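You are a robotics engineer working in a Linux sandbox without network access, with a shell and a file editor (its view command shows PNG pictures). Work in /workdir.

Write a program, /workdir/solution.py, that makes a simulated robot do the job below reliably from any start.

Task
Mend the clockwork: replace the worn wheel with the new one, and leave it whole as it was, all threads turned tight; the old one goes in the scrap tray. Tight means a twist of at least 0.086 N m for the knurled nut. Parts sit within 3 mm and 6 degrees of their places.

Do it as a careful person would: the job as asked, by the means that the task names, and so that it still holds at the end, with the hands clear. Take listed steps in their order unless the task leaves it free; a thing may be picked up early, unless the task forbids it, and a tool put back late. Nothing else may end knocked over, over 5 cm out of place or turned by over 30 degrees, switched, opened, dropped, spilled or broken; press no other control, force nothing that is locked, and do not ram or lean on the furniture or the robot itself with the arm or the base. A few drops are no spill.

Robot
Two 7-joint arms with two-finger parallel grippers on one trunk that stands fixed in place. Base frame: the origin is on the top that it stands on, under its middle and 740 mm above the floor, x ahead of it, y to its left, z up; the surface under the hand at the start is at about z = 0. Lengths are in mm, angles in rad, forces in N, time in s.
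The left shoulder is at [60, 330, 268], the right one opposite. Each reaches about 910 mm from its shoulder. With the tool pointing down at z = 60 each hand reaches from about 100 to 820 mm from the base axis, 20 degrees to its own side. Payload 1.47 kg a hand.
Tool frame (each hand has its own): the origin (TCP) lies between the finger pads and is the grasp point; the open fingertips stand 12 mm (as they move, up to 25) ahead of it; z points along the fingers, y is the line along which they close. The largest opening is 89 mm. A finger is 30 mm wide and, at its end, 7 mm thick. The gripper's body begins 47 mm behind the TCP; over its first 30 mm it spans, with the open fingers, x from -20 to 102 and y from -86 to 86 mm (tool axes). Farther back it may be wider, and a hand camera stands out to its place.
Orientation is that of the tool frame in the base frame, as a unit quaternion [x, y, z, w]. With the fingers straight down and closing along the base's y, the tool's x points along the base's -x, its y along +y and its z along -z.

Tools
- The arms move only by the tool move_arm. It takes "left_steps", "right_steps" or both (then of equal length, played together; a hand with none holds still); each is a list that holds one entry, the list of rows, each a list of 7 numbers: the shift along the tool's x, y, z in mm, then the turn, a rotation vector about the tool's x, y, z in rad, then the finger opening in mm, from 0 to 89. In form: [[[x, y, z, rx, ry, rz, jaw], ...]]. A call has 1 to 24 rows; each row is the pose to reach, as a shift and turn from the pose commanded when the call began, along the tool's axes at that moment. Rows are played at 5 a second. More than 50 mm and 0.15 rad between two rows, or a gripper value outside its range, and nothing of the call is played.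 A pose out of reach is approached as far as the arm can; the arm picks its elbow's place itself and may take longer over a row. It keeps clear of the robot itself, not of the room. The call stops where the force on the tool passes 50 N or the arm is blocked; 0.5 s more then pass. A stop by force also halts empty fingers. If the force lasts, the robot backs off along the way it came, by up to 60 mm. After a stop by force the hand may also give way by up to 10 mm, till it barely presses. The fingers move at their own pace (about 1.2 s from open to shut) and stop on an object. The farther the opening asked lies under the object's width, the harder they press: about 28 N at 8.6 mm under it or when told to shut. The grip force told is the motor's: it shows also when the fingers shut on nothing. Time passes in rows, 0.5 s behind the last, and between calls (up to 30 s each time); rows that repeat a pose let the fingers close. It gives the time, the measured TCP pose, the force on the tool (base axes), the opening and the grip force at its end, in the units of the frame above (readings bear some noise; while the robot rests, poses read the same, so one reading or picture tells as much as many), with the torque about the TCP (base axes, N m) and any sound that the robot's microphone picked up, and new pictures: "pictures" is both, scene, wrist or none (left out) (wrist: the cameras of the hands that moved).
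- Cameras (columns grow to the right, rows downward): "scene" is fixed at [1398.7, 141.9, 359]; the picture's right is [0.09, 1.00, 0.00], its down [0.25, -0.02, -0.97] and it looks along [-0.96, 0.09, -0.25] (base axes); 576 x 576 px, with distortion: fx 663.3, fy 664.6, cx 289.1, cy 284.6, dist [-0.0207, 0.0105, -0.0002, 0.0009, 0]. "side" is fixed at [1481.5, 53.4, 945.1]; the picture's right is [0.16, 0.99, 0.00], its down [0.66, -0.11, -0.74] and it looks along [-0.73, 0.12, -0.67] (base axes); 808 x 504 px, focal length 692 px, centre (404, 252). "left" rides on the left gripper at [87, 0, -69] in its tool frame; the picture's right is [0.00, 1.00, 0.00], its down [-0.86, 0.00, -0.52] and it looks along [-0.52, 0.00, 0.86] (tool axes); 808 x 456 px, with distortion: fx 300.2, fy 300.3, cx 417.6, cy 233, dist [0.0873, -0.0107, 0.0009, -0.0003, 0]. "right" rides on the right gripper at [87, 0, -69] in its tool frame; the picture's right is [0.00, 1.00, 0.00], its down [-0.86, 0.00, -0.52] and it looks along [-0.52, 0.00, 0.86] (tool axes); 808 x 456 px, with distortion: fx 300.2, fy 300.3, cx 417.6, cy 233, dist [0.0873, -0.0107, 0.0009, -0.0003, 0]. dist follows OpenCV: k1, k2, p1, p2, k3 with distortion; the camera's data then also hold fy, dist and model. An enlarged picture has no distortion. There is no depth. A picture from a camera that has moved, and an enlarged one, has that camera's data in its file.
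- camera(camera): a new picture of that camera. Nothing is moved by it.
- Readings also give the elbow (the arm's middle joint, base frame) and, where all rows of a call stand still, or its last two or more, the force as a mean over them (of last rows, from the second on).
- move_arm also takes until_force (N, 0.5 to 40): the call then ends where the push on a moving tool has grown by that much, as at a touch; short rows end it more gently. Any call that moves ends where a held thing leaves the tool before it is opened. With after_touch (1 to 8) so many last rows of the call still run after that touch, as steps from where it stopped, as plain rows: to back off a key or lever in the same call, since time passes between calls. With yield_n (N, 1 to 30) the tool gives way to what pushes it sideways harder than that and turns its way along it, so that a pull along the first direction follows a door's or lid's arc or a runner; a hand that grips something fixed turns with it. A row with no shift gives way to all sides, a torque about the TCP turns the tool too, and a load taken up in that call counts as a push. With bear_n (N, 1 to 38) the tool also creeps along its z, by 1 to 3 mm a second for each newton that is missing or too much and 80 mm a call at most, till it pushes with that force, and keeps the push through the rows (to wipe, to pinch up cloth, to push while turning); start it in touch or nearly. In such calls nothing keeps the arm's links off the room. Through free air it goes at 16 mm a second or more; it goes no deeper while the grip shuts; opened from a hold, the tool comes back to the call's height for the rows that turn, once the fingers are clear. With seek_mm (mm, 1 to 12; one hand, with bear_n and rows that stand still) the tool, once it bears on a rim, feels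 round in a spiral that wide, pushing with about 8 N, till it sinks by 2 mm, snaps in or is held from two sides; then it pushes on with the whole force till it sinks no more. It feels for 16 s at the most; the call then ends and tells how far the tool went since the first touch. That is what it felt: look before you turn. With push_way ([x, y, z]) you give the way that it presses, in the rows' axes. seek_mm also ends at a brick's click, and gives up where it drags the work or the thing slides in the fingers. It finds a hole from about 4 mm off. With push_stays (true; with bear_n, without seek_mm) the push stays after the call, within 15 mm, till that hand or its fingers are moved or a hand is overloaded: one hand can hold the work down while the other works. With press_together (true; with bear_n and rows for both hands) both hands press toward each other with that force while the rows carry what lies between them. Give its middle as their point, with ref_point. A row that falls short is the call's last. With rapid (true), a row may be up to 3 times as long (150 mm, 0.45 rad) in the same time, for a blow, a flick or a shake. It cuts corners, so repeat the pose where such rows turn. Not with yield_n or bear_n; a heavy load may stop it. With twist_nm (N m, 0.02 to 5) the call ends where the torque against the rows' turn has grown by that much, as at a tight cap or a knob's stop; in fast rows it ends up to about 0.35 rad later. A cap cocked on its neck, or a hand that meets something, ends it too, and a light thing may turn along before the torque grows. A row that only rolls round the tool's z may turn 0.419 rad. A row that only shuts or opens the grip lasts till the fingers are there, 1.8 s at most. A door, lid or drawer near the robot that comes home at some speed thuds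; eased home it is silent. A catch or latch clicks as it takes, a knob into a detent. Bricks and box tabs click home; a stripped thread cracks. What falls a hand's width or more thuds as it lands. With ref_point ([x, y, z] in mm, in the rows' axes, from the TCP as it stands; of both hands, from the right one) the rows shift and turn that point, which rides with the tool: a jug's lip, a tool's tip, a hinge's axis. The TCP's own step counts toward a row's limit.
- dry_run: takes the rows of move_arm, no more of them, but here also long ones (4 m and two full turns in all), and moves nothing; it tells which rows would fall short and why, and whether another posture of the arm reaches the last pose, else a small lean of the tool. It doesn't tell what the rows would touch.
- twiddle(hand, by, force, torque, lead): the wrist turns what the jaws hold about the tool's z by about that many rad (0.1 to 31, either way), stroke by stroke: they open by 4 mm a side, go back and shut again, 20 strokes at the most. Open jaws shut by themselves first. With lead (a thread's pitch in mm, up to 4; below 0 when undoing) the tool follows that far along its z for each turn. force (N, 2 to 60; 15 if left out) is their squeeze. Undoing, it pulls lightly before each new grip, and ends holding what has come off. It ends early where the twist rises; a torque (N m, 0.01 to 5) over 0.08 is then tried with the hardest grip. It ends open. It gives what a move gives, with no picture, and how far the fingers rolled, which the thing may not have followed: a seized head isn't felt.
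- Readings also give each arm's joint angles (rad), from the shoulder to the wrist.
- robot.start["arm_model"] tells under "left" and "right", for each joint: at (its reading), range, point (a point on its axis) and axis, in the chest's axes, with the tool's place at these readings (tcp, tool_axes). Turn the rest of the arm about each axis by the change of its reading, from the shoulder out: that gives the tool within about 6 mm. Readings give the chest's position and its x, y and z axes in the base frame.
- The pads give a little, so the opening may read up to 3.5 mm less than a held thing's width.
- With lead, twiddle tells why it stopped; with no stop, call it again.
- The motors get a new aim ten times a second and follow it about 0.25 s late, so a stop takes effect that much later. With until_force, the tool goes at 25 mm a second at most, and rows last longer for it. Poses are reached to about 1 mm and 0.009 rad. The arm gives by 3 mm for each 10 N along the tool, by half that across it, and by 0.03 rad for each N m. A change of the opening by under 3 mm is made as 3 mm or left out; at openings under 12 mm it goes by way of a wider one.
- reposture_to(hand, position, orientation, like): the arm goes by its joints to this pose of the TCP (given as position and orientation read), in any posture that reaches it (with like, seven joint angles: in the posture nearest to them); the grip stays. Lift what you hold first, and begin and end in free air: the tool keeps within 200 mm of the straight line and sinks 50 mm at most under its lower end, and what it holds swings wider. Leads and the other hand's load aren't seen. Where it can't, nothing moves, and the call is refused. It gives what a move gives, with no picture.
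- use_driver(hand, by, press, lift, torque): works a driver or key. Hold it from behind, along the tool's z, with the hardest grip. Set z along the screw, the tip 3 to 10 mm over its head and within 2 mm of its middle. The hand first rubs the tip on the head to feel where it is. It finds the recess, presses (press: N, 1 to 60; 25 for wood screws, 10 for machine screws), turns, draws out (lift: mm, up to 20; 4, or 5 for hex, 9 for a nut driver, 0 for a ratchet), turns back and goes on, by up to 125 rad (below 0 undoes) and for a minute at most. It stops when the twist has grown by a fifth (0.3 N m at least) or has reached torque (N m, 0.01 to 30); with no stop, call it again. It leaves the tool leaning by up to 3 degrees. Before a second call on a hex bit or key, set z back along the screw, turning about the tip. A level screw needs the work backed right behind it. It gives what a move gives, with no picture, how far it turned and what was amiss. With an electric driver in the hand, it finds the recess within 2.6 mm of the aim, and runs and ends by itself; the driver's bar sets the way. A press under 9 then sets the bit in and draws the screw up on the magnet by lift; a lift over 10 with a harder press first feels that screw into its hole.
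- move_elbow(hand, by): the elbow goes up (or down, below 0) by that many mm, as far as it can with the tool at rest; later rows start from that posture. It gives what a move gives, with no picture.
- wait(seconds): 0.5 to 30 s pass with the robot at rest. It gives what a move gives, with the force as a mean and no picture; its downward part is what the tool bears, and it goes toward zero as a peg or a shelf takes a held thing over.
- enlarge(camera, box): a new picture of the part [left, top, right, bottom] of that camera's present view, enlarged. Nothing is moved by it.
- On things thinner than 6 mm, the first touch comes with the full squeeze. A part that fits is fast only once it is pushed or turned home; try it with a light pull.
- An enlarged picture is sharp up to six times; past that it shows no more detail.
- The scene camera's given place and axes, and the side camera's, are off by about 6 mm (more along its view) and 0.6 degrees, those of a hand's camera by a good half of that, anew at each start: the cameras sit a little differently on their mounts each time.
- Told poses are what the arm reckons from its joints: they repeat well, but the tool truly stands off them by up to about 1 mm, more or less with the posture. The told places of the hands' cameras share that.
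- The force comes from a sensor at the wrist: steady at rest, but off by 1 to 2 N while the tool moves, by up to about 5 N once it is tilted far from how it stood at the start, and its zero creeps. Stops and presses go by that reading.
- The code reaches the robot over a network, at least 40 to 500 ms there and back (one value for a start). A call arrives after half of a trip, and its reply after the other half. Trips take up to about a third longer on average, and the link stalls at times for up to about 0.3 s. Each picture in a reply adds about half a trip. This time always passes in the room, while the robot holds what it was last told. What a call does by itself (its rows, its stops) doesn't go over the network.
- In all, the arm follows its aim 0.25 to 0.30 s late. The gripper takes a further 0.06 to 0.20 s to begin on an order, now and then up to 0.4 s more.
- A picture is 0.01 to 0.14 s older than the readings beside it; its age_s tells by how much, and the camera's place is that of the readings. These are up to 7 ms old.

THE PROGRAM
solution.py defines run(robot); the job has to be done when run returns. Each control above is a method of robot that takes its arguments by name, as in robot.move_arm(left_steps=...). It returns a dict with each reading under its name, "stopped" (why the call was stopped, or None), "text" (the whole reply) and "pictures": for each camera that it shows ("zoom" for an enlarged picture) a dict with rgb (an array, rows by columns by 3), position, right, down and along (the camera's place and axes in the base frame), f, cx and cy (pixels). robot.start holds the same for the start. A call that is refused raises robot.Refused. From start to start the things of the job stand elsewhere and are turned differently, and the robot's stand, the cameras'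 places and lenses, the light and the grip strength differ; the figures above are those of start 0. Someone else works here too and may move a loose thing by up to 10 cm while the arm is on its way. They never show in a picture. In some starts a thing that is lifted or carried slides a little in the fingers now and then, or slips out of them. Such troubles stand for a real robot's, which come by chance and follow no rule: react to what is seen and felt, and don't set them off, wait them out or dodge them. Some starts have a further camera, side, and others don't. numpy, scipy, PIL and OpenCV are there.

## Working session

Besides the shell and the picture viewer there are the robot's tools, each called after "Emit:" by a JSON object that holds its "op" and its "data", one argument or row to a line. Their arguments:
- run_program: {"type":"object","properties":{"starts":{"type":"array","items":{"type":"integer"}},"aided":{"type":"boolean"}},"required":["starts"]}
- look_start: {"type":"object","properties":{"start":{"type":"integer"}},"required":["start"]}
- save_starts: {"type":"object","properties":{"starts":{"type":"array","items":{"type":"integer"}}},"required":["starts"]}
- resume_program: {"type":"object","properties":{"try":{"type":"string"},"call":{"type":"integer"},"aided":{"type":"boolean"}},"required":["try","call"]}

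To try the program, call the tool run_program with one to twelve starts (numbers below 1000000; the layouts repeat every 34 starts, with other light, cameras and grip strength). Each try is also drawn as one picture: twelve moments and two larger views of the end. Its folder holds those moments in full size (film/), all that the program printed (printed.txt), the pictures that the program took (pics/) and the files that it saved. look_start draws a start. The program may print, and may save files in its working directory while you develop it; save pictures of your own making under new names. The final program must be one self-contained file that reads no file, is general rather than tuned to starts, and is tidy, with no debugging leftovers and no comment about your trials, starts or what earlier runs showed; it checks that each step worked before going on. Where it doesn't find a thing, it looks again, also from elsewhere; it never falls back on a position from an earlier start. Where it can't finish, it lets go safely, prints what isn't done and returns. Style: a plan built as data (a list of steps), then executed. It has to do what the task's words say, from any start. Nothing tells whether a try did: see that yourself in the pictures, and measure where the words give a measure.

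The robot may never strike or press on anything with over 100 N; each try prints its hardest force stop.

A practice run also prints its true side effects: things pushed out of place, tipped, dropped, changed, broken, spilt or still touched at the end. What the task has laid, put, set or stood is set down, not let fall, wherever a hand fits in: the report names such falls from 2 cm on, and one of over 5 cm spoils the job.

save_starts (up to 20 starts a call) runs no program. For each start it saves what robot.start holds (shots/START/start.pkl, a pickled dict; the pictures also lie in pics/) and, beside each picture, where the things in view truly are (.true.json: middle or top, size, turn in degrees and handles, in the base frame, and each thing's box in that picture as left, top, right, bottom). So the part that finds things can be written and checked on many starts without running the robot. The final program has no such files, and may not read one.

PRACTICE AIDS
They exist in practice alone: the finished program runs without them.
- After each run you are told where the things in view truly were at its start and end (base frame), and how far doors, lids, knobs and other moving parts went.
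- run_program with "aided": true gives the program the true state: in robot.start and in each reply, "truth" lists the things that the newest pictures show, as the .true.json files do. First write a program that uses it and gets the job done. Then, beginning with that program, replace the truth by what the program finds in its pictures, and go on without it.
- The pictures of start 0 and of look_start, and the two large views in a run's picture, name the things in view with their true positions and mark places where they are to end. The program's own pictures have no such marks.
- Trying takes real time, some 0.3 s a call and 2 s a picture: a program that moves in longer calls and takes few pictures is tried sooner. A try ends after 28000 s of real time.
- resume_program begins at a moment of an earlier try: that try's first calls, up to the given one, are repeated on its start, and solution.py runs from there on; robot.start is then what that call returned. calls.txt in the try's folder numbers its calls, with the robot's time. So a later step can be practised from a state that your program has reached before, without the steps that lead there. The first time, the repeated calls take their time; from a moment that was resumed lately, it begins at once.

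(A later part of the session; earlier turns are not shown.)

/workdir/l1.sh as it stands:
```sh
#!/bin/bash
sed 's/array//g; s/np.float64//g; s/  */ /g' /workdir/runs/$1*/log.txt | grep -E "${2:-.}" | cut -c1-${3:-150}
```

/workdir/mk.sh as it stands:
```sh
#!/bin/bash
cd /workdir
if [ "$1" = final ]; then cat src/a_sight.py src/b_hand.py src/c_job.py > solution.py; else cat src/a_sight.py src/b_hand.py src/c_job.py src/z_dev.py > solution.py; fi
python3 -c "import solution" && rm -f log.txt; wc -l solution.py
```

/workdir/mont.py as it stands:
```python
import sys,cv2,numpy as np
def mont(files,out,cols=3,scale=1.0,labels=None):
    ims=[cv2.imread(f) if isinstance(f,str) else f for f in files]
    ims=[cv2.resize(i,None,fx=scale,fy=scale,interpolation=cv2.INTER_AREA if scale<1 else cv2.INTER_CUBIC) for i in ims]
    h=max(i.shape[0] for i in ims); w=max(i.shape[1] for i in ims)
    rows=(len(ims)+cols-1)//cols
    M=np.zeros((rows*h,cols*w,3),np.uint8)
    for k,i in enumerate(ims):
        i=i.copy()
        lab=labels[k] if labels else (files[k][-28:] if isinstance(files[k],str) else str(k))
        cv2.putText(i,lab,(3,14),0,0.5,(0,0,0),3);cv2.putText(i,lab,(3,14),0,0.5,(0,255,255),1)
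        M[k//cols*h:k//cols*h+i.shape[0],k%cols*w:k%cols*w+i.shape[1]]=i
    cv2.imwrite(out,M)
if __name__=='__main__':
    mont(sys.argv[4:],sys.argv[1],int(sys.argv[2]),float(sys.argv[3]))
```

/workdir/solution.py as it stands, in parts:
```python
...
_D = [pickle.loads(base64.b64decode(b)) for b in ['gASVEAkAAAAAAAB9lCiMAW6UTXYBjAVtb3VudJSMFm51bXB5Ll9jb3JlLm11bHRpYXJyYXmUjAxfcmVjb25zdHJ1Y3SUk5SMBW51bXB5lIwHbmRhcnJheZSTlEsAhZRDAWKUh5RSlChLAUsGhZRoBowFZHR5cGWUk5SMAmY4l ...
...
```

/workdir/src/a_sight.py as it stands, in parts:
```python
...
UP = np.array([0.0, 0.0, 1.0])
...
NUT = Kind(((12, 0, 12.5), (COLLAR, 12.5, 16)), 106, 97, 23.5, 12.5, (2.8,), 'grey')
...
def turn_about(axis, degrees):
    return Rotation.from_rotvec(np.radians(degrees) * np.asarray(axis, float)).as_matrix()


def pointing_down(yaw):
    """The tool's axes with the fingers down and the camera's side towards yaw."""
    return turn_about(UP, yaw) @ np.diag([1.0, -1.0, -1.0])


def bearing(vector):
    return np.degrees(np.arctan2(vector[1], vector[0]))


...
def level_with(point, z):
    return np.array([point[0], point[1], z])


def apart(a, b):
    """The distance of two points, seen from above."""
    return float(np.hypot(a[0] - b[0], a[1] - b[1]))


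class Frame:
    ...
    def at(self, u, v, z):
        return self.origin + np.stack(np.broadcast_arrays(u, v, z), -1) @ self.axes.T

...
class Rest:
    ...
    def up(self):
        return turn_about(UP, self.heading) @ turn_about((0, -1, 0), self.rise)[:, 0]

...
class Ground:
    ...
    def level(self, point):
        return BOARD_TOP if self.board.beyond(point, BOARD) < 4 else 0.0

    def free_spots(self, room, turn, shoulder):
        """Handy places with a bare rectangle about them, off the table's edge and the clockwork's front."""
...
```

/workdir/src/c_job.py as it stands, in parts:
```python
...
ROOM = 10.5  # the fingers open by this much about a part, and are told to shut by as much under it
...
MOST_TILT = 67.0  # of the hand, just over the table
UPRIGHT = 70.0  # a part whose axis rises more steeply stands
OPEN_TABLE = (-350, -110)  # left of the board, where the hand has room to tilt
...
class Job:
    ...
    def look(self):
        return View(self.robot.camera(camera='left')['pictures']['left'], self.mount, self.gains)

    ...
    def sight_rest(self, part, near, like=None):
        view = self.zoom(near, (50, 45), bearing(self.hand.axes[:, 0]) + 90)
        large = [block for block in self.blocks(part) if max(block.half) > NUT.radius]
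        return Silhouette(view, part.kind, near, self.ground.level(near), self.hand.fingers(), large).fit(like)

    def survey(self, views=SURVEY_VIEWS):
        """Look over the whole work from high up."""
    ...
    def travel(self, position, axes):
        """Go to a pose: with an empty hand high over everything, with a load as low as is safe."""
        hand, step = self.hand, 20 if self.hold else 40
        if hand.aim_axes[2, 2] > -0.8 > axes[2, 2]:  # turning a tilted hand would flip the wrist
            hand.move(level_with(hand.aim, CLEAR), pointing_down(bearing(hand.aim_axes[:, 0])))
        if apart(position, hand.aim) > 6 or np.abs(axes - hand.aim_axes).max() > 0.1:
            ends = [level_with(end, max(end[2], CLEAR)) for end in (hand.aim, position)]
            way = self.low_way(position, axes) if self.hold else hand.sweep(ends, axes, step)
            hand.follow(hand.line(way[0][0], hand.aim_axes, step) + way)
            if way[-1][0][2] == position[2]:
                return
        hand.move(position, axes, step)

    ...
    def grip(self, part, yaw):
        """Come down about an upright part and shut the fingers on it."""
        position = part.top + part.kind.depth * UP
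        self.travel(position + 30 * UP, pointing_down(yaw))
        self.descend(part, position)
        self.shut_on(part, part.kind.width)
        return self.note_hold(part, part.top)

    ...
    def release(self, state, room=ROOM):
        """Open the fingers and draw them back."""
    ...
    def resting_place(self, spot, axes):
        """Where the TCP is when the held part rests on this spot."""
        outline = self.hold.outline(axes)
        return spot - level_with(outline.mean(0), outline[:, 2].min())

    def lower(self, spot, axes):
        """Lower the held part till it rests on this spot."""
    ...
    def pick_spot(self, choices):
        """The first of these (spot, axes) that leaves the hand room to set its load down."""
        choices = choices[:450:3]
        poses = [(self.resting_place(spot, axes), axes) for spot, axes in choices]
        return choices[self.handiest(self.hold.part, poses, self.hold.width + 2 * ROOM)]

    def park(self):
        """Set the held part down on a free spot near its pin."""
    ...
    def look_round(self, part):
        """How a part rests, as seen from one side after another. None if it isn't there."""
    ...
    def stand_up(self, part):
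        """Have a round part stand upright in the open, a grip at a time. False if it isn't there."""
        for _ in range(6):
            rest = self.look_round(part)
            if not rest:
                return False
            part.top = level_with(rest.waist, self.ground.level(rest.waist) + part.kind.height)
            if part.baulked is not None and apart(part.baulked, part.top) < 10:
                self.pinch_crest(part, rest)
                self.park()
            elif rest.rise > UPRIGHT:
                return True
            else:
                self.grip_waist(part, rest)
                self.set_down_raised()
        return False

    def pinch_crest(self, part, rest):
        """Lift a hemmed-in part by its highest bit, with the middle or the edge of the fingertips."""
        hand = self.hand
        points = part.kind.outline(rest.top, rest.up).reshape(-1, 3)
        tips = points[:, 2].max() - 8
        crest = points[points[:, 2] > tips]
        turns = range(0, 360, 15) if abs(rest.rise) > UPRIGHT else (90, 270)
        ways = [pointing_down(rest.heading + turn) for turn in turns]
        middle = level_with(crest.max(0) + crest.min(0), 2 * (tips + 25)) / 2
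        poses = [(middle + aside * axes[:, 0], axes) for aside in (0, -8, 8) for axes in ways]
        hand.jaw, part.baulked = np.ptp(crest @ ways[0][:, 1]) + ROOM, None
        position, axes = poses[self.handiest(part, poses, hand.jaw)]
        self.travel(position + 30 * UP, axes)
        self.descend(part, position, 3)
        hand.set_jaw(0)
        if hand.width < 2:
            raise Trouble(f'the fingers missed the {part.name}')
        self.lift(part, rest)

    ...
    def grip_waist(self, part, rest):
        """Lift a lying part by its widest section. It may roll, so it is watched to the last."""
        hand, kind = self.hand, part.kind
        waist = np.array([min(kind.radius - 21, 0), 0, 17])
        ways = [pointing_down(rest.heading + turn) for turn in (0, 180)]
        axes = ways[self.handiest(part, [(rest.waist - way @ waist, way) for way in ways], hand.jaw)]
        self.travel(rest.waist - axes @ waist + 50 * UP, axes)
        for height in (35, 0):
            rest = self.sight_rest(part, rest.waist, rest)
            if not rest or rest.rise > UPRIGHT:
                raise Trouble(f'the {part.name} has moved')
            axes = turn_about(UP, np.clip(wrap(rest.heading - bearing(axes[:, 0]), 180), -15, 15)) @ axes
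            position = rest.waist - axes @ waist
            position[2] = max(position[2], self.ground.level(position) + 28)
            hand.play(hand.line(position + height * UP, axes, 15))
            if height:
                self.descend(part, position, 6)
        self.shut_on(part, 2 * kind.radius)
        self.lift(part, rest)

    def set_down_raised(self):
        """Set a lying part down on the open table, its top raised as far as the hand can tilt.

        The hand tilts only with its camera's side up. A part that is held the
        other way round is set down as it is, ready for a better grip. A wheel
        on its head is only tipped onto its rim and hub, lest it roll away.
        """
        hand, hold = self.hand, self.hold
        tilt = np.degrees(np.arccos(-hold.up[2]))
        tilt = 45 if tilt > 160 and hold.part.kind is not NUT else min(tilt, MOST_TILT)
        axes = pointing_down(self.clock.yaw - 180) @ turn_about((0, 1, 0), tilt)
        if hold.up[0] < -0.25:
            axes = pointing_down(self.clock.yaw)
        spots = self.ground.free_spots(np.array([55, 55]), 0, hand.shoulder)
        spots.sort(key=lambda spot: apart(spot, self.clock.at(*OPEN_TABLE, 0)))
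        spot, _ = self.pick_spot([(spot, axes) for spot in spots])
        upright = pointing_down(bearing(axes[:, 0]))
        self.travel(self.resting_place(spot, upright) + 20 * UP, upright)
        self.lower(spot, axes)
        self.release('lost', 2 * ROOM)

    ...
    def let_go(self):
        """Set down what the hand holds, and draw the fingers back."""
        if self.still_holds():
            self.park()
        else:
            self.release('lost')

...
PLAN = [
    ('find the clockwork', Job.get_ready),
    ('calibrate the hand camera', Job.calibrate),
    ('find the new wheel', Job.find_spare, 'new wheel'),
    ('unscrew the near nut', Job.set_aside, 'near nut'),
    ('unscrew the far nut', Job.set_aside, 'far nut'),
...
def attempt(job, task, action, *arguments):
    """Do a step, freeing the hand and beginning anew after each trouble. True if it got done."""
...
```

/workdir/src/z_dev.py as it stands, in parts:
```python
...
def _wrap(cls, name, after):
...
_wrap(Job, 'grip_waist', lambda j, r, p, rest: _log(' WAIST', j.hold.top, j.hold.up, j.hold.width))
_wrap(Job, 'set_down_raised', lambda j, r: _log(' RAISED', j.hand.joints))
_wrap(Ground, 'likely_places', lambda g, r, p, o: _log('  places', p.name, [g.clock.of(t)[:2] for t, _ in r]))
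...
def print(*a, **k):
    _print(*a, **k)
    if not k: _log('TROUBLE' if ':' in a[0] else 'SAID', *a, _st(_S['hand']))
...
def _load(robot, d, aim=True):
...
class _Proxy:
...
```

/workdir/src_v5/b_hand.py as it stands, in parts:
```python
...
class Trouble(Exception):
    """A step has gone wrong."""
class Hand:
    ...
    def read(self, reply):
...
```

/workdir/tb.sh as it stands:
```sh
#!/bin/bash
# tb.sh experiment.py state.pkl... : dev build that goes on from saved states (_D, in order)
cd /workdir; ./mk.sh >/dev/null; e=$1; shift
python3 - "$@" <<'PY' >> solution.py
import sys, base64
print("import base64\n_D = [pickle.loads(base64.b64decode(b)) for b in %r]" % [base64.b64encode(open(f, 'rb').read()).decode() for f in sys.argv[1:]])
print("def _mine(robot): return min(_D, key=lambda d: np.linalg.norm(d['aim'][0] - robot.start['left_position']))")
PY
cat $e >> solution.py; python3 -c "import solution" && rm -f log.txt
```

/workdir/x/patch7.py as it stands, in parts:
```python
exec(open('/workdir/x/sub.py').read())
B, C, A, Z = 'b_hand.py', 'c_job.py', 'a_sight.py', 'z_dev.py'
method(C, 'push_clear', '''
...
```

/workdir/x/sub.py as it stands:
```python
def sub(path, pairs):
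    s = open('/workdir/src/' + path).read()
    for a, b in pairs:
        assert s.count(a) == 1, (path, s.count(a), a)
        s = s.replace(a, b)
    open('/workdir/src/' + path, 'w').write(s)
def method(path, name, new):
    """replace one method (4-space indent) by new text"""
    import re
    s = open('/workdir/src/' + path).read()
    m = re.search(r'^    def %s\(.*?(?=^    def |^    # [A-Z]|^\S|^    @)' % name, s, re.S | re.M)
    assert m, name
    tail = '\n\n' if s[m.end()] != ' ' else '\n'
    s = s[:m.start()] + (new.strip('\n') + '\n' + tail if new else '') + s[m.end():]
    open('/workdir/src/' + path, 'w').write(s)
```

```bash
cd /workdir && ./l1.sh 038 "." 170 | grep -v "rings\|roll\|  sight\|clock" | cut -c1-140 | head -60
cat > x/e7.py <<'E'
def run(robot):
    j = _load(_Proxy(robot), _D[0], False)
    part = j.parts['new wheel']; part.state = 'lost'
    j.survey()
    part.top = j.clock.at(-177, -78, 53)
    for k in range(2):
        rest = j.look_round(part); part.top = level_with(rest.waist, j.ground.level(rest.waist) + 41)
        j.grip_waist(part, rest); j.set_down_raised()
        rest = j.look_round(part); part.top = level_with(rest.waist, j.ground.level(rest.waist) + 41)
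        try:
            j.pinch_crest(part, rest); j.look(); j.park()
        except Trouble as t:
            print('x:', t); j.let_go()
    print('stood:', j.stand_up(part))
    attempt(j, *PLAN[-1])
E
./tb.sh x/e7.py runs/037_start278/state_8.pkl
```

```text
 374 804.8 STEP screw the near nut tight
 376 810.3 ELBOW [ 0.49 0.31 -0.2 ] [ 0.64 0.32 -0.4 ] [-0.39 0.34 -0.3 ] dt 1.3 
 377 810.3 strays True [(([-161., -122.]), ([23., 23.]))]
 379 815.8 handiest 1 of 8 [-86.89 -63.74 40.5 ]
 381 820.5 sight (([-87.33, -64.06, 28. ]), ([-0.45, -0.32, 0. ]), -45.2)
 383 822.5 sight (([-86.95, -63.89, 28. ]), ([0.39, 0.17, 0. ]), -45.0)
 383 822.5 pinpoint near nut True [517.2 137.58 28. ]
 385 826.4 feel to 40.5 True p [517.1 137.6 56.5] e [-0.06 0.04 0. ] F [0. 0. 1.2] Tz -0.01 w 34.3
 385 826.4 TROUBLE screw the near nut tight: the fingers met something on their way to the near nut p [517.1 137.6 56.5] e [-0.06 0.04 0. ] 
 390 834.9 sight (([-83.19, -1.01, 106. ]), ([ 9.47, -0.64, -0. ]), 44.8)
 390 834.9 onpin near nut None
 392 839.6 strays True [(([-160., -122.]), ([24., 24.]))]
 392 839.6 places near nut [([-88.1 , -64.16])]
 394 845.1 rest (([-87.24, -63.63, 21.75]), -45, 90)
 394 845.1 handiest 69 of 72 [-87.23 -71.63 45. ]
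 397 851.8 feel to 45.0 False p [522.7 131.7 45.2] e [ 0.03 -0.31 0.2 ] F [ 0.1 -0.1 0.6] Tz -0.01 w 34.3
 398 853.5 jaw 0 p [522.6 131.8 45.2] e [-0.07 -0.21 0.2 ] F [-0.2 0. 0.8] Tz 0.0 w 23.5 gf 26.5
 399 855.2 PINCHED [-8. -0.1 17.2] [ 0. -0. -1.] 23.5 p [522.3 132. 59.2] e [-0.3 -0.01 0.16] F [ 0.2 -0.1 0. ] Tz -0.01 w 23.5
 399 855.2 handiest 11 of 150 [ -90. -133.1 45.2]
 399 855.2 way near nut -87,-71,49 -87,-80,49 -88,-90,42 -88,-99,67 -88,-109,67 -89,-118,75 -89,-128,75 -89,-133,76
 402 866.5 feel to 40.2 True p [564.1 86.1 45. ] e [-0.06 -0.33 0. ] F [-0.1 0.1 0.7] Tz -0.01 w 23.5
 402 866.5 lower near nut [ -98. -133. 12.] p [564.1 86.1 45. ] e [-0.06 -0.33 0. ] F [-0.1 0.1 0.7] Tz -0.01 w 23.5
 403 867.8 jaw 34 p [564.1 86.2 44.9] e [-0.06 -0.23 -0.1 ] F [-0.1 0. 0.6] Tz -0.01 w 34.1 gf 0.1
 406 871.4 rest (([ -97.83, -133.24, 21.75]), -45, 90)
 406 871.4 handiest 0 of 8 [ -97.83 -133.24 40.5 ]
 408 873.3 sight (([ -98.14, -133.24, 28. ]), ([-0.31, 0. , 0. ]), 44.8)
 410 875.2 sight (([ -98.31, -133.34, 28. ]), ([-0.17, -0.11, 0. ]), 44.8)
 410 875.2 pinpoint near nut True [558.41 80.35 28. ]
 412 880.1 strays True [(([-161., -122.]), ([23., 23.])), (([-206., -179.]), ([12., 12.]))]
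 414 885.6 handiest 0 of 8 [ -98.22 -133.65 40.5 ]
 416 888.7 sight (([ -97.94, -133.55, 28. ]), ([0.29, 0.1 , 0. ]), 44.9)
 418 890.7 sight (([ -98.13, -133.33, 28. ]), ([-0.19, 0.22, 0. ]), 44.9)
 418 890.7 pinpoint near nut True [558.25 80.64 28. ]
 420 895.0 feel to 40.5 False p [558.7 80.6 40.5] e [ 0.34 -0.11 0. ] F [0.1 0. 0.3] Tz -0.01 w 34.1
 421 896.5 jaw 13 p [558.6 80.6 40.7] e [ 0.24 -0.11 0.2 ] F [0. 0. 0.7] Tz -0.01 w 23.5 gf 23.0
 422 896.5 sight (([ -98.21, -133.47, 28. ]), ([-0.08, -0.14, 0. ]), 44.9)
 422 896.5 hold near nut [-0.3 -0.13 12.7 ] tilt [0. 0.]
 423 898.7 way near nut -97,-133,72 -94,-103,72 -92,-74,69 -92,-44,107 -92,-15,111 -92,0,111
 426 903.6 sight (([-91.24, -1.05, 124.5 ]), ([ 1.85, -0.38, 0. ]), 44.9)
 426 903.6 shift near nut [ 1.85 0.38 -0. ]
 426 903.6 TROUBLE screw the near nut tight: the near nut has slid between the fingers p [468.5 178.3 137.2] e [ 0.18 -0.21 -0.24] F [-0.1 -
 426 903.6 handiest 11 of 150 [ -37.62 -133.4 40.7 ]
 426 903.6 way near nut -92,0,111 -92,-29,111 -92,-57,95 -90,-85,54 -69,-104,35 -48,-123,26 -37,-133,32
 428 912.7 feel to 35.7 True p [601.5 122.8 42.3] e [ 0.3 -0.4 0. ] F [ 0.1 -0.2 0.8] Tz -0.01 w 23.5
 428 912.7 lower near nut [ -37.92 -133.26 12. ] p [601.5 122.8 42.3] e [ 0.3 -0.4 0. ] F [ 0.1 -0.2 0.8] Tz -0.01 w 23.5
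 429 913.9 jaw 34 p [601.4 122.8 42.3] e [ 0.2 -0.4 0. ] F [ 0.1 -0.4 0.3] Tz -0.01 w 34.3 gf 0.0
 432 919.9 strays True [(([-161., -122.]), ([23., 24.]))]
 434 925.4 handiest 0 of 8 [ -38. -133.48 40.5 ]
 436 928.2 sight (([ -37.79, -133.7 , 28. ]), ([ 0.21, -0.22, -0. ]), 44.9)
 438 930.3 sight (([ -37.89, -133.48, 28. ]), ([-0.09, 0.22, 0. ]), 44.9)
 438 930.3 pinpoint near nut True [601.28 122.77 28. ]
 440 934.6 feel to 40.5 False p [601. 122.7 40.7] e [-0.36 -0.07 0.2 ] F [ 0. -0.1 0.5] Tz -0.01 w 34.3
 441 936.3 jaw 13 p [601.2 122.7 40.7] e [-0.16 -0.07 0.2 ] F [-0.1 0. 0.8] Tz -0.01 w 23.5 gf 23.3
 442 936.3 sight (([ -38.04, -133.08, 28. ]), ([-0.15, 0.4 , -0. ]), 44.9)
 442 936.3 hold near nut [-0.07 -0.4 12.7 ] tilt [0.11 0.04]
 443 938.5 way near nut -37,-133,26 -59,-114,35 -80,-95,35 -92,-71,69 -92,-43,107 -92,-14,111 -92,0,111
 446 943.5 sight (([-93.64, -0.12, 125. ]), ([-0.36, -0.27, -0. ]), 44.9)
 446 943.5 shift near nut [-0.36 0.27 0. ]
 447 945.1 nudge [ 0.86 0.42 -4. ] 0.01 p [469.6 178.8 133.4] e [ 0.37 0.27 -0.14] F [ 0.1 -0.2 0.2] Tz -0.01 w 23.5
 448 946.4 nudge [-0.72 -0.43 -4. ] 0.01 p [468. 178.5 129.4] e [-0.51 0.4 -0.14] F [ 0.1 -0.3 0.1] Tz -0.01 w 23.5
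```

Emit:
{"op": "resume_program", "data": {
  "try": "037_start278",
  "call": 204
}}

```text
start 278: the program crashed; ended at 585 s after 81 calls; force stops 0; side effects: none; picture: runs/039_start278/film.png
truly, at the start (base frame, mm): barrel wheel middle [502.0, 283.0, 50.0], turned 45.0 degrees; six spoke wheel middle [527.0, 308.0, 53.0], turned 45.0 degrees; escape wheel middle [572.0, 353.0, 60.0], turned 45.0 degrees; new wheel middle [411.0, 192.0, 33.0], turned -129.0 degrees; movement bridge middle [534.0, 315.0, 85.0], turned 45.0 degrees; knurled nut middle [469.0, 250.0, 98.0], turned 45.0 degrees; knurled nut middle [599.0, 380.0, 98.0], turned 45.0 degrees; worn wheel middle [551.0, 332.0, 57.0], turned 45.0 degrees; scrap tray top [732.0, 329.0, 16.0], turned 45.0 degrees; clock leaflet middle [327.0, 489.0, 133.0], turned 44.0 degrees; clockwork middle [534.0, 315.0, 55.0], turned 45.0 degrees; green project board middle [576.0, 272.0, 16.0], turned 45.0 degrees
truly, at the end (base frame, mm): barrel wheel middle [502.0, 283.0, 50.0], turned 45.0 degrees; six spoke wheel middle [527.0, 308.0, 53.0], turned 45.0 degrees; escape wheel middle [666.0, 259.0, 36.0], turned 45.0 degrees; new wheel middle [631.0, 224.0, 33.0], turned 125.0 degrees; movement bridge middle [292.0, 71.0, 6.0], turned 45.0 degrees; knurled nut middle [565.0, 157.0, 20.0], turned 97.0 degrees; knurled nut middle [657.0, 428.0, 20.0], turned 97.0 degrees; worn wheel middle [722.0, 327.0, 37.0], turned 0.0 degrees; scrap tray top [732.0, 329.0, 16.0], turned 45.0 degrees; green project board middle [576.0, 272.0, 16.0], turned 45.0 degrees; clockwork middle [534.0, 315.0, 55.0], turned 45.0 degrees; scrap tray middle [732.0, 329.0, 23.0], turned 45.0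 degrees; clock leaflet middle [327.0, 489.0, 133.0], turned 44.0 degrees
Traceback (most recent call last):
  File "solution.py", line 1612, in run
    print('stood:', j.stand_up(part))
                    ~~~~~~~~~~^^^^^^
  File "solution.py", line 1202, in stand_up
    self.grip_waist(part, rest)
    ~~~~~~~~~~~~~~~^^^^^^^^^^^^
  File "solution.py", line 1503, in g
    r = f(self, *a, **k)
  File "solution.py", line 1240, in grip_waist
    raise Trouble(f'the {part.name} has moved')
<run_path>.Trouble: the new wheel has moved
```

```bash
cd /workdir && ./l1.sh 039 "." 170 | grep -v "rings\|roll\|  sight\|clock\| way " | cut -c1-150 | head -70
```

```text
 2 431.6 strays True [(([-228., -13.]), ([16., 12.])), (([-187., -72.]), ([35., 33.])), (([-161., -121.]), ([24., 25.]))]
 4 437.0 ELBOW [ 0.71 0.03 -0.26] [ 0.71 0.03 -0.26] [ 0.19 -0.05 -0.5 ] dt 0.9 
 5 437.0 rest (([-177.37, -77.51, 26.76]), -84, -82)
 5 437.0 handiest 0 of 2 [-177.37 -77.51 43.76]
 7 440.3 ELBOW [ 0.7 0.14 -0.25] [ 0.82 0.14 -0.37] [ 0.44 -0.22 0.41] dt 1.1 
 8 440.3 rest (([-177.55, -77.81, 26.73]), -79, -82)
 10 444.3 feel to 43.7 False p [463.8 135. 43.6] e [ 0.56 0.14 -0.13] F [0.2 0.1 0.3] Tz -0.01 w 65.9
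 11 444.3 rest (([-177.17, -78.07, 26.49]), -72, -85)
 13 447.2 jaw 34 p [463.4 134.4 43.7] e [-0.29 -0.55 0.21] F [-0.1 0.1 0.3] Tz 0.0 w 45.1 gf 28.0
 14 448.7 WAIST [ 1.17 -0.68 31.16] [ 0.08 -0. 1. ] 45.1
 14 448.7 handiest 0 of 78 [-339.48 -108.35 30.62]
 16 454.9 ELBOW [ 0.92 0.25 -0.07] [ 1.15 0.26 -0.3 ] [0.34 0.02 0.46] dt 1.2 
 17 455.9 ELBOW [ 1.15 0.26 -0.3 ] [ 1.22 0.27 -0.37] [0.34 0.12 0.26] dt 1.0 
 19 459.7 ELBOW [ 0.69 0.45 -0.2 ] [ 0.85 0.47 -0.37] [ 0.17 -0.21 -0.05] dt 1.1 
 20 464.2 feel to 25.6 True p [370.4 -1.7 31. ] e [ 0.17 -0.51 0. ] F [1.2 0.1 0.3] Tz -0.06 w 45.1
 20 464.2 lower new wheel [-350. -109. 0.] p [370.4 -1.7 31. ] e [ 0.17 -0.51 0. ] F [1.2 0.1 0.3] Tz -0.06 w 45.1
 21 465.4 jaw 66 p [370.4 -1.7 31. ] e [ 0.17 -0.51 0. ] F [1. 0.1 0.4] Tz -0.06 w 65.9 gf 0.1
 22 466.9 RAISED [0.799, 0.475, -0.38, 2.075, 0.976, 1.223, -2.573]
 26 476.3 rest (([-361.66, -108.77, 14.41]), 9, -86)
 26 476.3 handiest 0 of 72 [-363.49 -109.06 58.86]
 29 483.4 feel to 58.9 False p [354. -18.7 59.2] e [ 0.29 -0.11 0.34] F [0.1 0. 0.4] Tz -0.01 w 26.0
 30 484.9 jaw 0 p [354.1 -18.6 59.3] e [ 0.39 -0.01 0.44] F [0.2 0. 0.3] Tz 0.0 w 13.2 gf 28.3
 31 486.4 PINCHED [ 2.52 -0.22 58.86] [0.07 0. 1. ] 13.2 p [354.1 -19. 72.6] e [ 0.31 -0.33 -0.21] F [ 0.1 0.2 -0.7] Tz -0.01 w 13.2
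 32 486.4 handiest 0 of 128 [ 2.58 -133.25 71.3 ]
 36 499.9 feel to 66.3 True p [630.4 222.7 71.1] e [ 0.46 -0.19 0. ] F [0.3 0. 0.3] Tz 0.0 w 13.2
 36 499.9 lower new wheel [ 4. -133. 12.] p [630.4 222.7 71.1] e [ 0.46 -0.19 0. ] F [0.3 0. 0.3] Tz 0.0 w 13.2
 37 501.2 jaw 24 p [630.4 222.8 71.1] e [ 0.46 -0.09 0. ] F [0.3 0. 0.1] Tz 0.0 w 23.1 gf 0.0
 41 511.1 ELBOW [0.17 0.44 0.01] [ 0.39 0.46 -0.24] [ 0.04 0.03 -0.14] dt 1.2 
 42 512.2 ELBOW [ 0.39 0.46 -0.24] [ 0.51 0.47 -0.39] [ 0.24 -0.57 -0.04] dt 1.1 
 43 512.2 rest (([ 4.49, -133.26, 26.37]), -170, -87)
 43 512.2 handiest 0 of 2 [ 4.49 -133.26 43.37]
 46 516.3 rest (([ 4.07, -133.41, 26.62]), -158, -84)
 48 520.4 feel to 43.6 False p [631.4 223.3 43.4] e [ 0.33 -0.49 -0.22] F [0.4 0.2 0.4] Tz 0.0 w 65.9
 49 520.4 rest (([ 3.56, -133.72, 26.53]), -158, -85)
 51 523.2 jaw 34 p [631.5 223.1 43.8] e [ 0.58 -0.12 0.27] F [0.3 0.3 0.5] Tz 0.0 w 45.1 gf 27.8
 52 524.7 WAIST [ 1.38 0.58 31.22] [0.09 0. 1. ] 45.1
 52 524.7 handiest 0 of 78 [-339.37 -109.58 30.68]
 55 533.1 ELBOW [ 1.08 0.26 -0.23] [ 1.23 0.27 -0.39] [ 0.22 -0.36 0.04] dt 1.1 
 57 537.0 ELBOW [ 0.66 0.44 -0.17] [ 0.86 0.47 -0.38] [-0.25 -0.33 -0.09] dt 1.2 
 59 542.6 feel to 25.7 True p [371.4 -2.4 30.6] e [ 0.27 -0.35 0. ] F [ 1.1 -0.2 0.8] Tz -0.05 w 45.1
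 59 542.6 lower new wheel [-350. -109. 0.] p [371.4 -2.4 30.6] e [ 0.27 -0.35 0. ] F [ 1.1 -0.2 0.8] Tz -0.05 w 45.1
 60 544.2 jaw 66 p [371.4 -2.3 30.5] e [ 0.27 -0.25 -0.1 ] F [0.9 0.2 0.6] Tz -0.04 w 66.4 gf 0.1
 61 545.7 RAISED [0.808, 0.48, -0.389, 2.072, 0.979, 1.223, -2.574]
 64 551.8 rest (([-362.48, -110.48, 14.16]), -40, -89)
 64 551.8 handiest 0 of 72 [-363. -110.05 58.33]
 67 560.0 feel to 58.3 False p [354.9 -19.1 57.8] e [ 0.18 -0.12 -0.53] F [0.4 0.3 0.5] Tz 0.0 w 26.0
 68 561.5 jaw 0 p [355. -19.3 58. ] e [ 0.28 -0.32 -0.33] F [0.4 0. 0.5] Tz 0.0 w 13.2 gf 27.9
 69 563.0 PINCHED [ 0.8 -0.37 57.84] [ 0.02 -0. 1. ] 13.2 p [354.4 -18.7 72.5] e [-0.25 0.23 0.13] F [ 0.3 0.1 -0.4] Tz 0.0 w 13.2
 70 563.0 handiest 0 of 128 [ 3.6 -133.37 70. ]
 74 576.5 feel to 65.0 True p [631.1 223.8 70.1] e [0.45 0.24 0. ] F [0.3 0.2 0.7] Tz 0.0 w 13.2
 74 576.5 lower new wheel [ 4. -133. 12.] p [631.1 223.8 70.1] e [0.45 0.24 0. ] F [0.3 0.2 0.7] Tz 0.0 w 13.2
 75 577.6 jaw 24 p [631.1 223.9 70.1] e [0.45 0.34 0. ] F [0.4 0.2 0.5] Tz 0.0 w 23.5 gf 0.1
 78 580.4 rest (([ 4.34, -133.04, 26.36]), -16, -87)
 78 580.4 handiest 0 of 2 [ 4.34 -133.04 43.36]
 81 584.5 rest None
```

```bash
cd /workdir && p=runs/039_start278/pics; ls $p/*.png | tail -8; python3 mont.py v/a.png 3 0.6 $(ls $p/*.png | tail -3)
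```

```text
runs/039_start278/pics/279_left.png
runs/039_start278/pics/291_zoom.png
runs/039_start278/pics/294_zoom.png
runs/039_start278/pics/297_zoom.png
runs/039_start278/pics/313_zoom.png
runs/039_start278/pics/319_left.png
runs/039_start278/pics/328_zoom.png
runs/039_start278/pics/331_zoom.png
```

View /workdir/v/a.png

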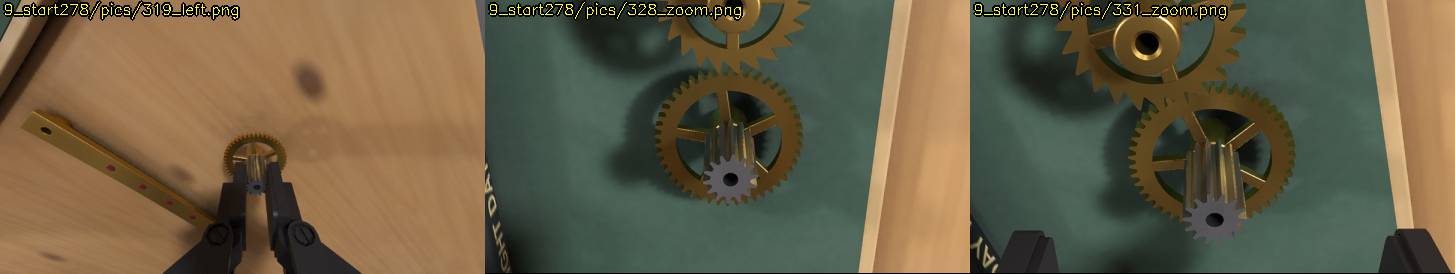

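```bash
cd /workdir && python3 - <<'E'
exec(open('/workdir/x/sub.py').read())
sub('c_job.py',[("tilt = 45 if tilt > 160","tilt = 33 if tilt > 160"),
("""            rest = self.sight_rest(part, rest.waist, rest)
            if not rest or rest.rise > UPRIGHT:
                raise Trouble(f'the {part.name} has moved')
""","""            rest = self.sight_rest(part, rest.waist, rest) or rest
"""),
("if hand.aim_axes[2, 2] > -0.8 > axes[2, 2]:","if hand.aim_axes[2, 2] > -0.85 > axes[2, 2]:")])
E
./tb.sh x/e7.py runs/037_start278/state_8.pkl
```

```text
(no output)
```

Emit:
{"op": "resume_program", "data": {
  "try": "037_start278",
  "call": 204
}}

```text
start 278: the program crashed; ended at 570 s after 79 calls; force stops 0; side effects: clock escape is still touched; picture: runs/040_start278/film.png
truly, at the start (base frame, mm): barrel wheel middle [502.0, 283.0, 50.0], turned 45.0 degrees; six spoke wheel middle [527.0, 308.0, 53.0], turned 45.0 degrees; escape wheel middle [572.0, 353.0, 60.0], turned 45.0 degrees; new wheel middle [411.0, 192.0, 33.0], turned -129.0 degrees; movement bridge middle [534.0, 315.0, 85.0], turned 45.0 degrees; knurled nut middle [469.0, 250.0, 98.0], turned 45.0 degrees; knurled nut middle [599.0, 380.0, 98.0], turned 45.0 degrees; worn wheel middle [551.0, 332.0, 57.0], turned 45.0 degrees; scrap tray top [732.0, 329.0, 16.0], turned 45.0 degrees; clock leaflet middle [327.0, 489.0, 133.0], turned 44.0 degrees; clockwork middle [534.0, 315.0, 55.0], turned 45.0 degrees; green project board middle [576.0, 272.0, 16.0], turned 45.0 degrees
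truly, at the end (base frame, mm): barrel wheel middle [502.0, 283.0, 50.0], turned 45.0 degrees; six spoke wheel middle [527.0, 308.0, 53.0], turned 45.0 degrees; escape wheel middle [668.0, 259.0, 36.0], turned 45.0 degrees; new wheel middle [618.0, 237.0, 28.0], turned -139.0 degrees; movement bridge middle [292.0, 71.0, 6.0], turned 45.0 degrees; knurled nut middle [565.0, 157.0, 20.0], turned 97.0 degrees; knurled nut middle [657.0, 428.0, 20.0], turned 97.0 degrees; worn wheel middle [722.0, 327.0, 37.0], turned 0.0 degrees; scrap tray top [732.0, 329.0, 16.0], turned 45.0 degrees; green project board middle [576.0, 272.0, 16.0], turned 45.0 degrees; clockwork middle [534.0, 315.0, 55.0], turned 45.0 degrees; scrap tray middle [732.0, 329.0, 23.0], turned 45.0 degrees; clock leaflet middle [327.0, 489.0, 133.0], turned 44.0 degrees
x: the fingers missed the new wheel
Traceback (most recent call last):
  File "solution.py", line 1610, in run
    print('stood:', j.stand_up(part))
                    ~~~~~~~~~~^^^^^^
  File "solution.py", line 1202, in stand_up
    self.grip_waist(part, rest)
    ~~~~~~~~~~~~~~~^^^^^^^^^^^^
  File "solution.py", line 1501, in g
    r = f(self, *a, **k)
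  File "solution.py", line 1244, in grip_waist
    self.descend(part, position, 6)
    ~~~~~~~~~~~~^^^^^^^^^^^^^^^^^^^
  File "solution.py", line 1038, in descend
    raise Trouble(f'the fingers met something on their way to the {part.name}')
<run_path>.Trouble: the fingers met something on their way to the new wheel
```

```bash
cd /workdir && ./l1.sh 040 "." 170 | grep -v "rings\|roll\|  sight\|clock\| way \|ELBOW" | cut -c1-150 | sed -n 11,60p; p=runs/040_start278/pics; ls $p/*.png | tail -14 | tr '\n' ' '; python3 mont.py v/a.png 4 0.45 $(ls $p/*.png | tail -12)
```

```text
 19 462.1 lower new wheel [-350. -109. 0.] p [369. -4.2 30.6] e [ 0.46 -0.79 0. ] F [0.7 0.3 0.5] Tz -0.04 w 45.1
 20 463.4 jaw 66 p [369. -4.2 30.5] e [ 0.46 -0.79 -0.1 ] F [0.6 0.1 0.3] Tz -0.03 w 65.9 gf 0.2
 21 464.9 RAISED [0.929, 0.363, -0.389, 2.164, 0.859, 1.004, -2.414]
 25 474.2 rest (([-350.86, -110.14, 15.1 ]), -182, -54)
 25 474.2 handiest 0 of 6 [-334.87 -110.74 58.25]
 28 483.5 feel to 58.3 False p [374.9 0.5 58. ] e [-0.23 0.12 -0.25] F [ 0.1 -0.1 0.4] Tz 0.0 w 21.2
 29 485.0 jaw 0 p [376.2 -2.8 64.9] e [ 1.07 -3.18 6.65] F [-1.6 -0.7 11.1] Tz -0.01 w 0.0 gf 22.5
 29 485.0 TROUBLE x: the fingers missed the new wheel p [376.2 -2.8 64.9] e [ 1.07 -3.18 6.65] F [-1.6 -0.7 11.1] Tz -0.01 w 0.0
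 30 485.0 STOP stopped in row 3 (left hand): the held thing left the tool; the commanded pose is now the measured one
 33 491.3 rest (([-325.42, -102.42, 15.23]), -163, -56)
 33 491.3 handiest 0 of 2 [-325.42 -102.42 32.23]
 38 497.5 rest (([-303.02, -95.54, 15.23]), -162, -56)
 40 501.5 feel to 32.2 False p [387.5 33.8 32.5] e [0.55 0.12 0.27] F [0.3 0. 0.3] Tz 0.0 w 65.5
 41 501.5 rest (([-288.17, -90.99, 15.13]), -163, -54)
 43 504.8 jaw 34 p [394.4 47.2 32. ] e [ 0.15 -0.19 -0.13] F [0.3 0. 0.7] Tz 0.0 w 45.1 gf 26.8
 44 506.2 WAIST [ 8.2 0.29 28.16] [0.59 0. 0.81] 45.1
 44 506.2 handiest 43 of 78 [-342.61 -151.24 28.92]
 50 519.2 feel to 23.9 True p [398.5 -33.9 37. ] e [ 0.3 -0.17 0. ] F [1.1 0.1 1. ] Tz -0.11 w 45.1
 51 519.2 sight None
 51 519.2 shift new wheel [inf inf inf]
 51 519.2 lower new wheel [-356. -151. 0.] p [398.5 -33.9 37. ] e [ 0.3 -0.17 0. ] F [1.1 0.1 1. ] Tz -0.11 w 45.1
 52 521.1 jaw 66 p [398.5 -33.9 36.9] e [ 0.3 -0.17 -0.1 ] F [1.2 0.1 0.4] Tz -0.1 w 65.9 gf 0.1
 53 522.6 RAISED [0.637, 0.824, -0.37, 1.721, 1.176, 1.665, -2.663]
 57 530.5 rest (([-342.73, -162.54, 21.1 ]), -161, 33)
 57 530.5 handiest 0 of 6 [-338.67 -161.76 57.87]
 60 537.5 feel to 57.9 False p [408.5 -38.9 57.8] e [-0.07 -0.56 -0.07] F [0.2 0.1 0.5] Tz 0.0 w 33.2
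 61 539.0 jaw 0 p [409.1 -39.9 60.8] e [ 0.53 -1.56 2.93] F [-0.5 0.8 5.1] Tz -0.01 w 5.7 gf 26.7
 62 540.5 PINCHED [-1.76 14.57 32.04] [ 0. 0.84 -0.55] 5.7 p [408.9 -38.4 71.4] e [ 0.26 -0.05 -0.38] F [ 0.1 0.1 -0.6] Tz -0.01 w 4.0
 63 540.5 handiest 0 of 128 [ 5.81 -131.96 72.77]
 68 554.3 feel to 67.8 True p [631.7 225.3 76.8] e [ 0.4 -0.78 0. ] F [ 0.5 -0.2 0.7] Tz 0.0 w 4.0
 69 554.3 sight None
 69 554.3 shift new wheel [inf inf inf]
 69 554.3 lower new wheel [ 4. -133. 12.] p [631.7 225.3 76.8] e [ 0.4 -0.78 0. ] F [ 0.5 -0.2 0.7] Tz 0.0 w 4.0
 70 556.2 jaw 14 p [631.6 225.4 76.7] e [ 0.3 -0.68 -0.1 ] F [0.1 0.2 0.4] Tz 0.01 w 14.7 gf 0.1
 73 559.2 rest (([ 4.23, -120.82, 32.69]), -92, 29)
 73 559.2 handiest 0 of 2 [ 4.23 -120.82 49.69]
 77 566.3 rest (([ 4.36, -120.83, 33.23]), -90, 25)
 79 569.7 feel to 50.2 True p [623.1 233.1 68.5] e [0.71 0.2 0. ] F [ 0.3 -0.2 1.1] Tz -0.01 w 65.5
runs/040_start278/pics/247_left.png runs/040_start278/pics/250_zoom.png runs/040_start278/pics/253_zoom.png runs/040_start278/pics/256_zoom.png runs/040_start278/pics/271_zoom.png runs/040_start278/pics/280_zoom.png runs/040_start278/pics/285_zoom.png runs/040_start278/pics/288_zoom.png runs/040_start278/pics/299_zoom.png runs/040_start278/pics/305_zoom.png runs/040_start278/pics/312_left.png runs/040_start278/pics/318_zoom.png runs/040_start278/pics/322_zoom.png runs/040_start278/pics/327_zoom.png 
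```

View /workdir/v/a.png

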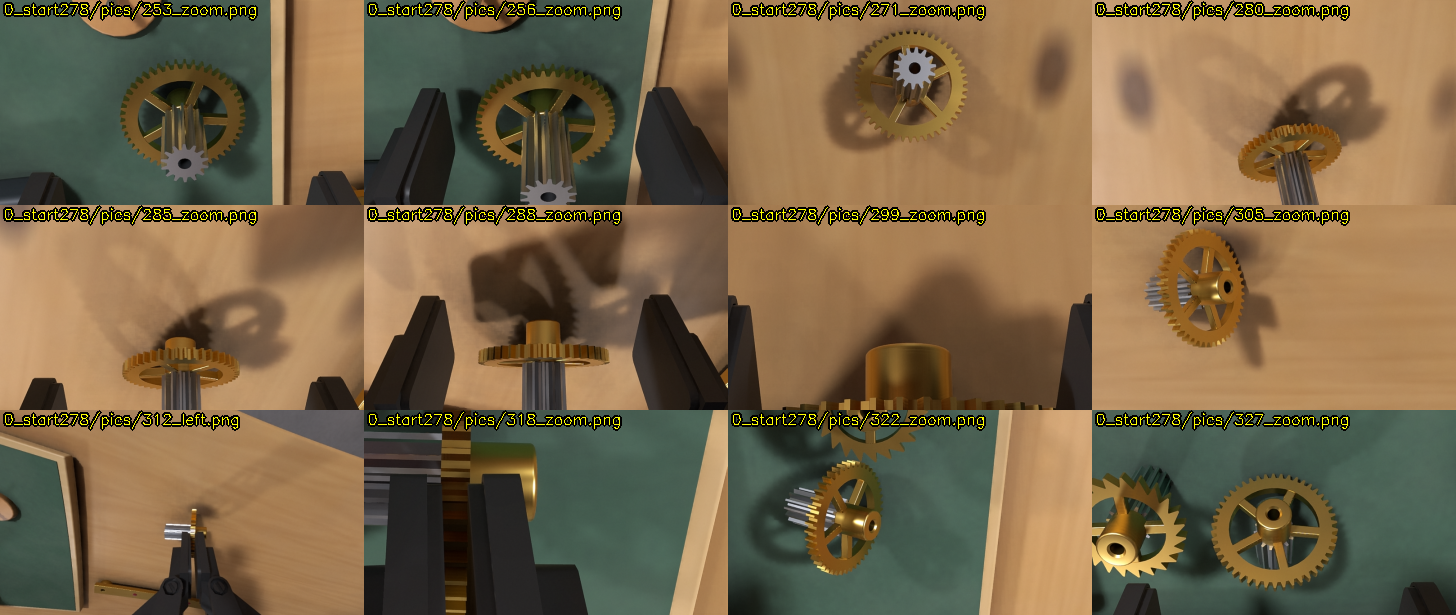

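```bash
cd /workdir && python3 - <<'E'
exec(open('/workdir/x/sub.py').read())
sub('c_job.py',[("""                self.pinch_crest(part, rest)
                self.park()
""","""                self.pinch_crest(part, rest)
                self.set_down_in_open(pointing_down(self.clock.yaw - 90))
"""),
("""                self.grip_waist(part, rest)
                self.set_down_raised()
""","""                self.grip_waist(part, rest)
                self.set_down_in_open(self.raising_axes())
"""),
("else (90, 270)\n","else (0, 180) if rest.rise < -20 else (90, 270)\n")])
method('c_job.py','set_down_raised','''    def raising_axes(self):
        """The tool's axes that raise the held part's top as far as the hand can tilt.

        The hand tilts only with its camera's side up. A part that is held the
        other way round stays as it is, to be set down for a better grip. A wheel
        on its head is just tipped onto its rim, since it wanders after a fall.
        """
        hold = self.hold
        if hold.up[0] < -0.25:
            return pointing_down(self.clock.yaw)
        tilt = np.degrees(np.arccos(-hold.up[2]))
        tilt = 33 if tilt > 160 and hold.part.kind is not NUT else min(tilt, MOST_TILT)
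        return pointing_down(self.clock.yaw - 180) @ turn_about((0, 1, 0), tilt)

    def set_down_in_open(self, axes):
        spots = self.ground.free_spots(np.array([55, 55]), 0, self.hand.shoulder)
        spots.sort(key=lambda spot: apart(spot, self.clock.at(*OPEN_TABLE, 0)))
        spot, _ = self.pick_spot([(spot, axes) for spot in spots])
        upright = pointing_down(bearing(axes[:, 0]))
        self.travel(self.resting_place(spot, upright) + 20 * UP, upright)
        self.lower(spot, axes)
        self.release('lost', 2 * ROOM)
''')
sub('z_dev.py',[("_wrap(Job, 'set_down_raised', lambda j, r: ","_wrap(Job, 'set_down_in_open', lambda j, r, a: ")])
E
cat > x/e7.py <<'E'
def run(robot):
    j = _load(_Proxy(robot), _D[0], False)
    part = j.parts['new wheel']; part.state = 'lost'
    j.survey()
    part.top = j.clock.at(-177, -78, 53)
    def see():
        rest = j.look_round(part); part.top = level_with(rest.waist, j.ground.level(rest.waist) + 41); return rest
    for k in range(2):
        j.grip_waist(part, see()); j.set_down_in_open(j.raising_axes())
        try:
            j.pinch_crest(part, see()); j.look(); j.set_down_in_open(pointing_down(j.clock.yaw - 90))
        except Trouble as t:
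            print('x:', t); j.let_go()
    print('stood:', j.stand_up(part))
    attempt(j, *PLAN[-1])
E
./tb.sh x/e7.py runs/037_start278/state_8.pkl
```

```text
(no output)
```

Emit:
{"op": "resume_program", "data": {
  "try": "037_start278",
  "call": 204
}}

```text
start 278: the program ran to its end; ended at 622 s after 103 calls; force stops 0; side effects: none; picture: runs/041_start278/film.png
truly, at the start (base frame, mm): barrel wheel middle [502.0, 283.0, 50.0], turned 45.0 degrees; six spoke wheel middle [527.0, 308.0, 53.0], turned 45.0 degrees; escape wheel middle [572.0, 353.0, 60.0], turned 45.0 degrees; new wheel middle [411.0, 192.0, 33.0], turned -129.0 degrees; movement bridge middle [534.0, 315.0, 85.0], turned 45.0 degrees; knurled nut middle [469.0, 250.0, 98.0], turned 45.0 degrees; knurled nut middle [599.0, 380.0, 98.0], turned 45.0 degrees; worn wheel middle [551.0, 332.0, 57.0], turned 45.0 degrees; scrap tray top [732.0, 329.0, 16.0], turned 45.0 degrees; clock leaflet middle [327.0, 489.0, 133.0], turned 44.0 degrees; clockwork middle [534.0, 315.0, 55.0], turned 45.0 degrees; green project board middle [576.0, 272.0, 16.0], turned 45.0 degrees
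truly, at the end (base frame, mm): barrel wheel middle [502.0, 283.0, 50.0], turned 45.0 degrees; six spoke wheel middle [527.0, 308.0, 53.0], turned 45.0 degrees; escape wheel middle [666.0, 259.0, 36.0], turned 45.0 degrees; new wheel middle [356.0, -27.0, 21.0], turned 157.0 degrees; movement bridge middle [292.0, 71.0, 6.0], turned 45.0 degrees; knurled nut middle [565.0, 157.0, 20.0], turned 97.0 degrees; knurled nut middle [657.0, 428.0, 20.0], turned 97.0 degrees; worn wheel middle [722.0, 327.0, 37.0], turned 0.0 degrees; scrap tray top [732.0, 329.0, 16.0], turned 45.0 degrees; clockwork middle [534.0, 315.0, 55.0], turned 45.0 degrees; green project board middle [576.0, 272.0, 16.0], turned 45.0 degrees; scrap tray middle [732.0, 329.0, 23.0], turned 45.0 degrees; clock leaflet middle [327.0, 489.0, 133.0], turned 44.0 degrees
stood: True
```

```bash
cd /workdir && ./l1.sh 041 "rest|PINCHED|RAISED|jaw 0|TROUBLE|JOINTS|STOP|lower" 130 | sed -n 4,60p
```

```text
 21 465.5 lower new wheel [-350. -109. 0.] p [369.9 -4.1 30.5] e [ 0.72 -0.49 0. ] F [0.4 0.3 0.8] Tz -0.04 w 45.1
 23 468.4 RAISED [0.906, 0.363, -0.368, 2.159, 0.85, 1.004, -2.416]
 27 477.4 rest (([-350.46, -110.81, 15.08]), -182, -53)
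 33 492.3 jaw 0 p [376. 0.1 58.5] e [ 0.03 -0.4 0.31] F [ 0.4 -0.1 0.3] Tz 0.0 w 13.2 gf 27.8
 34 493.8 PINCHED [24.43 0.38 54.61] [0.6 0. 0.8] 13.2 p [376.4 0.4 72.7] e [ 0.35 -0.08 0.41] F [ 0.2 0. -0.7] Tz -0.01 w 13.2
 38 503.8 lower new wheel [-350. -109. 0.] p [353.3 1.3 58.5] e [ 0.31 -0.37 0. ] F [0.3 0.1 0.4] Tz 0.0 w 13.2
 40 506.8 RAISED [1.421, 0.138, -0.579, 2.328, 0.117, 0.703, -0.026]
 42 511.0 rest (([-350.45, -110.9 , 15.21]), -91, -56)
 45 517.1 rest (([-350.11, -110.91, 15.23]), -90, -56)
 48 521.1 rest (([-350.22, -111.08, 15.16]), -90, -55)
 57 540.2 lower new wheel [-404. -79. 0.] p [313.6 -16.9 29.4] e [ 0.02 -0.49 0. ] F [ 1.4 -0.3 0.7] Tz -0.11 w 44.7
 59 543.2 RAISED [0.742, 0.651, -0.391, 2.073, 1.19, 1.552, -2.8]
 63 550.7 rest (([-396.61, -79.02, 20.99]), -180, 33)
 69 560.9 jaw 0 p [314.8 -16.3 59.8] e [ 0.81 -0.61 1.85] F [0.1 0.7 4.4] Tz -0.01 w 5.7 gf 27.3
 70 562.4 PINCHED [-0.99 18.9 31.22] [-0. 0.84 -0.54] 5.7 p [314. -15.7 71.9] e [ 0.01 -0.01 -0.04] F [ 0.3 0.1 -0.5] Tz -0.01 w 4
 75 569.8 lower new wheel [-350. -109. 0.] p [368.1 -6.3 64.5] e [ 0.42 -0.37 0. ] F [0.3 0.1 0.7] Tz 0.0 w 4.4
 77 573.1 RAISED [1.23, 0.159, -0.405, 2.265, 0.093, 0.733, -0.026]
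 79 577.2 rest (([-338.45, -110.62, 20.94]), -179, 27)
 85 588.9 rest (([-339.64, -110.25, 21.84]), -181, 36)
 88 592.7 rest (([-339.78, -110.06, 21.29]), -179, 34)
 96 608.5 lower new wheel [-368. -115. 0.] p [365.7 -16.7 38.2] e [ 0.17 -0.72 0. ] F [1.1 0.1 0.8] Tz -0.09 w 44.7
 98 611.5 RAISED [0.74, 0.592, -0.384, 1.981, 1.079, 1.426, -2.649]
 101 615.8 rest (([-367.93, -116.14, 27.39]), 134, 87)
 101 615.8 TROUBLE stood: True p [355.1 -27.5 150.6] e [ 0.13 -0.5 0.48] F [0.4 0.4 0.2] Tz -0.01 w 65.1
```

```bash
cd /workdir && cat > x/e8.py <<'E'
def run(robot):
    j = _load(_Proxy(robot), _D[0], False)
    part = j.parts['near nut']; part.state = 'lost'
    j.survey()
    part.top = part.baulked = j.clock.at(-94, -87, 28)
    print('stood:', j.stand_up(part))
    attempt(j, *PLAN[-1])
E
./tb.sh x/e8.py runs/037_start282/state_3.pkl
```

```text
(no output)
```

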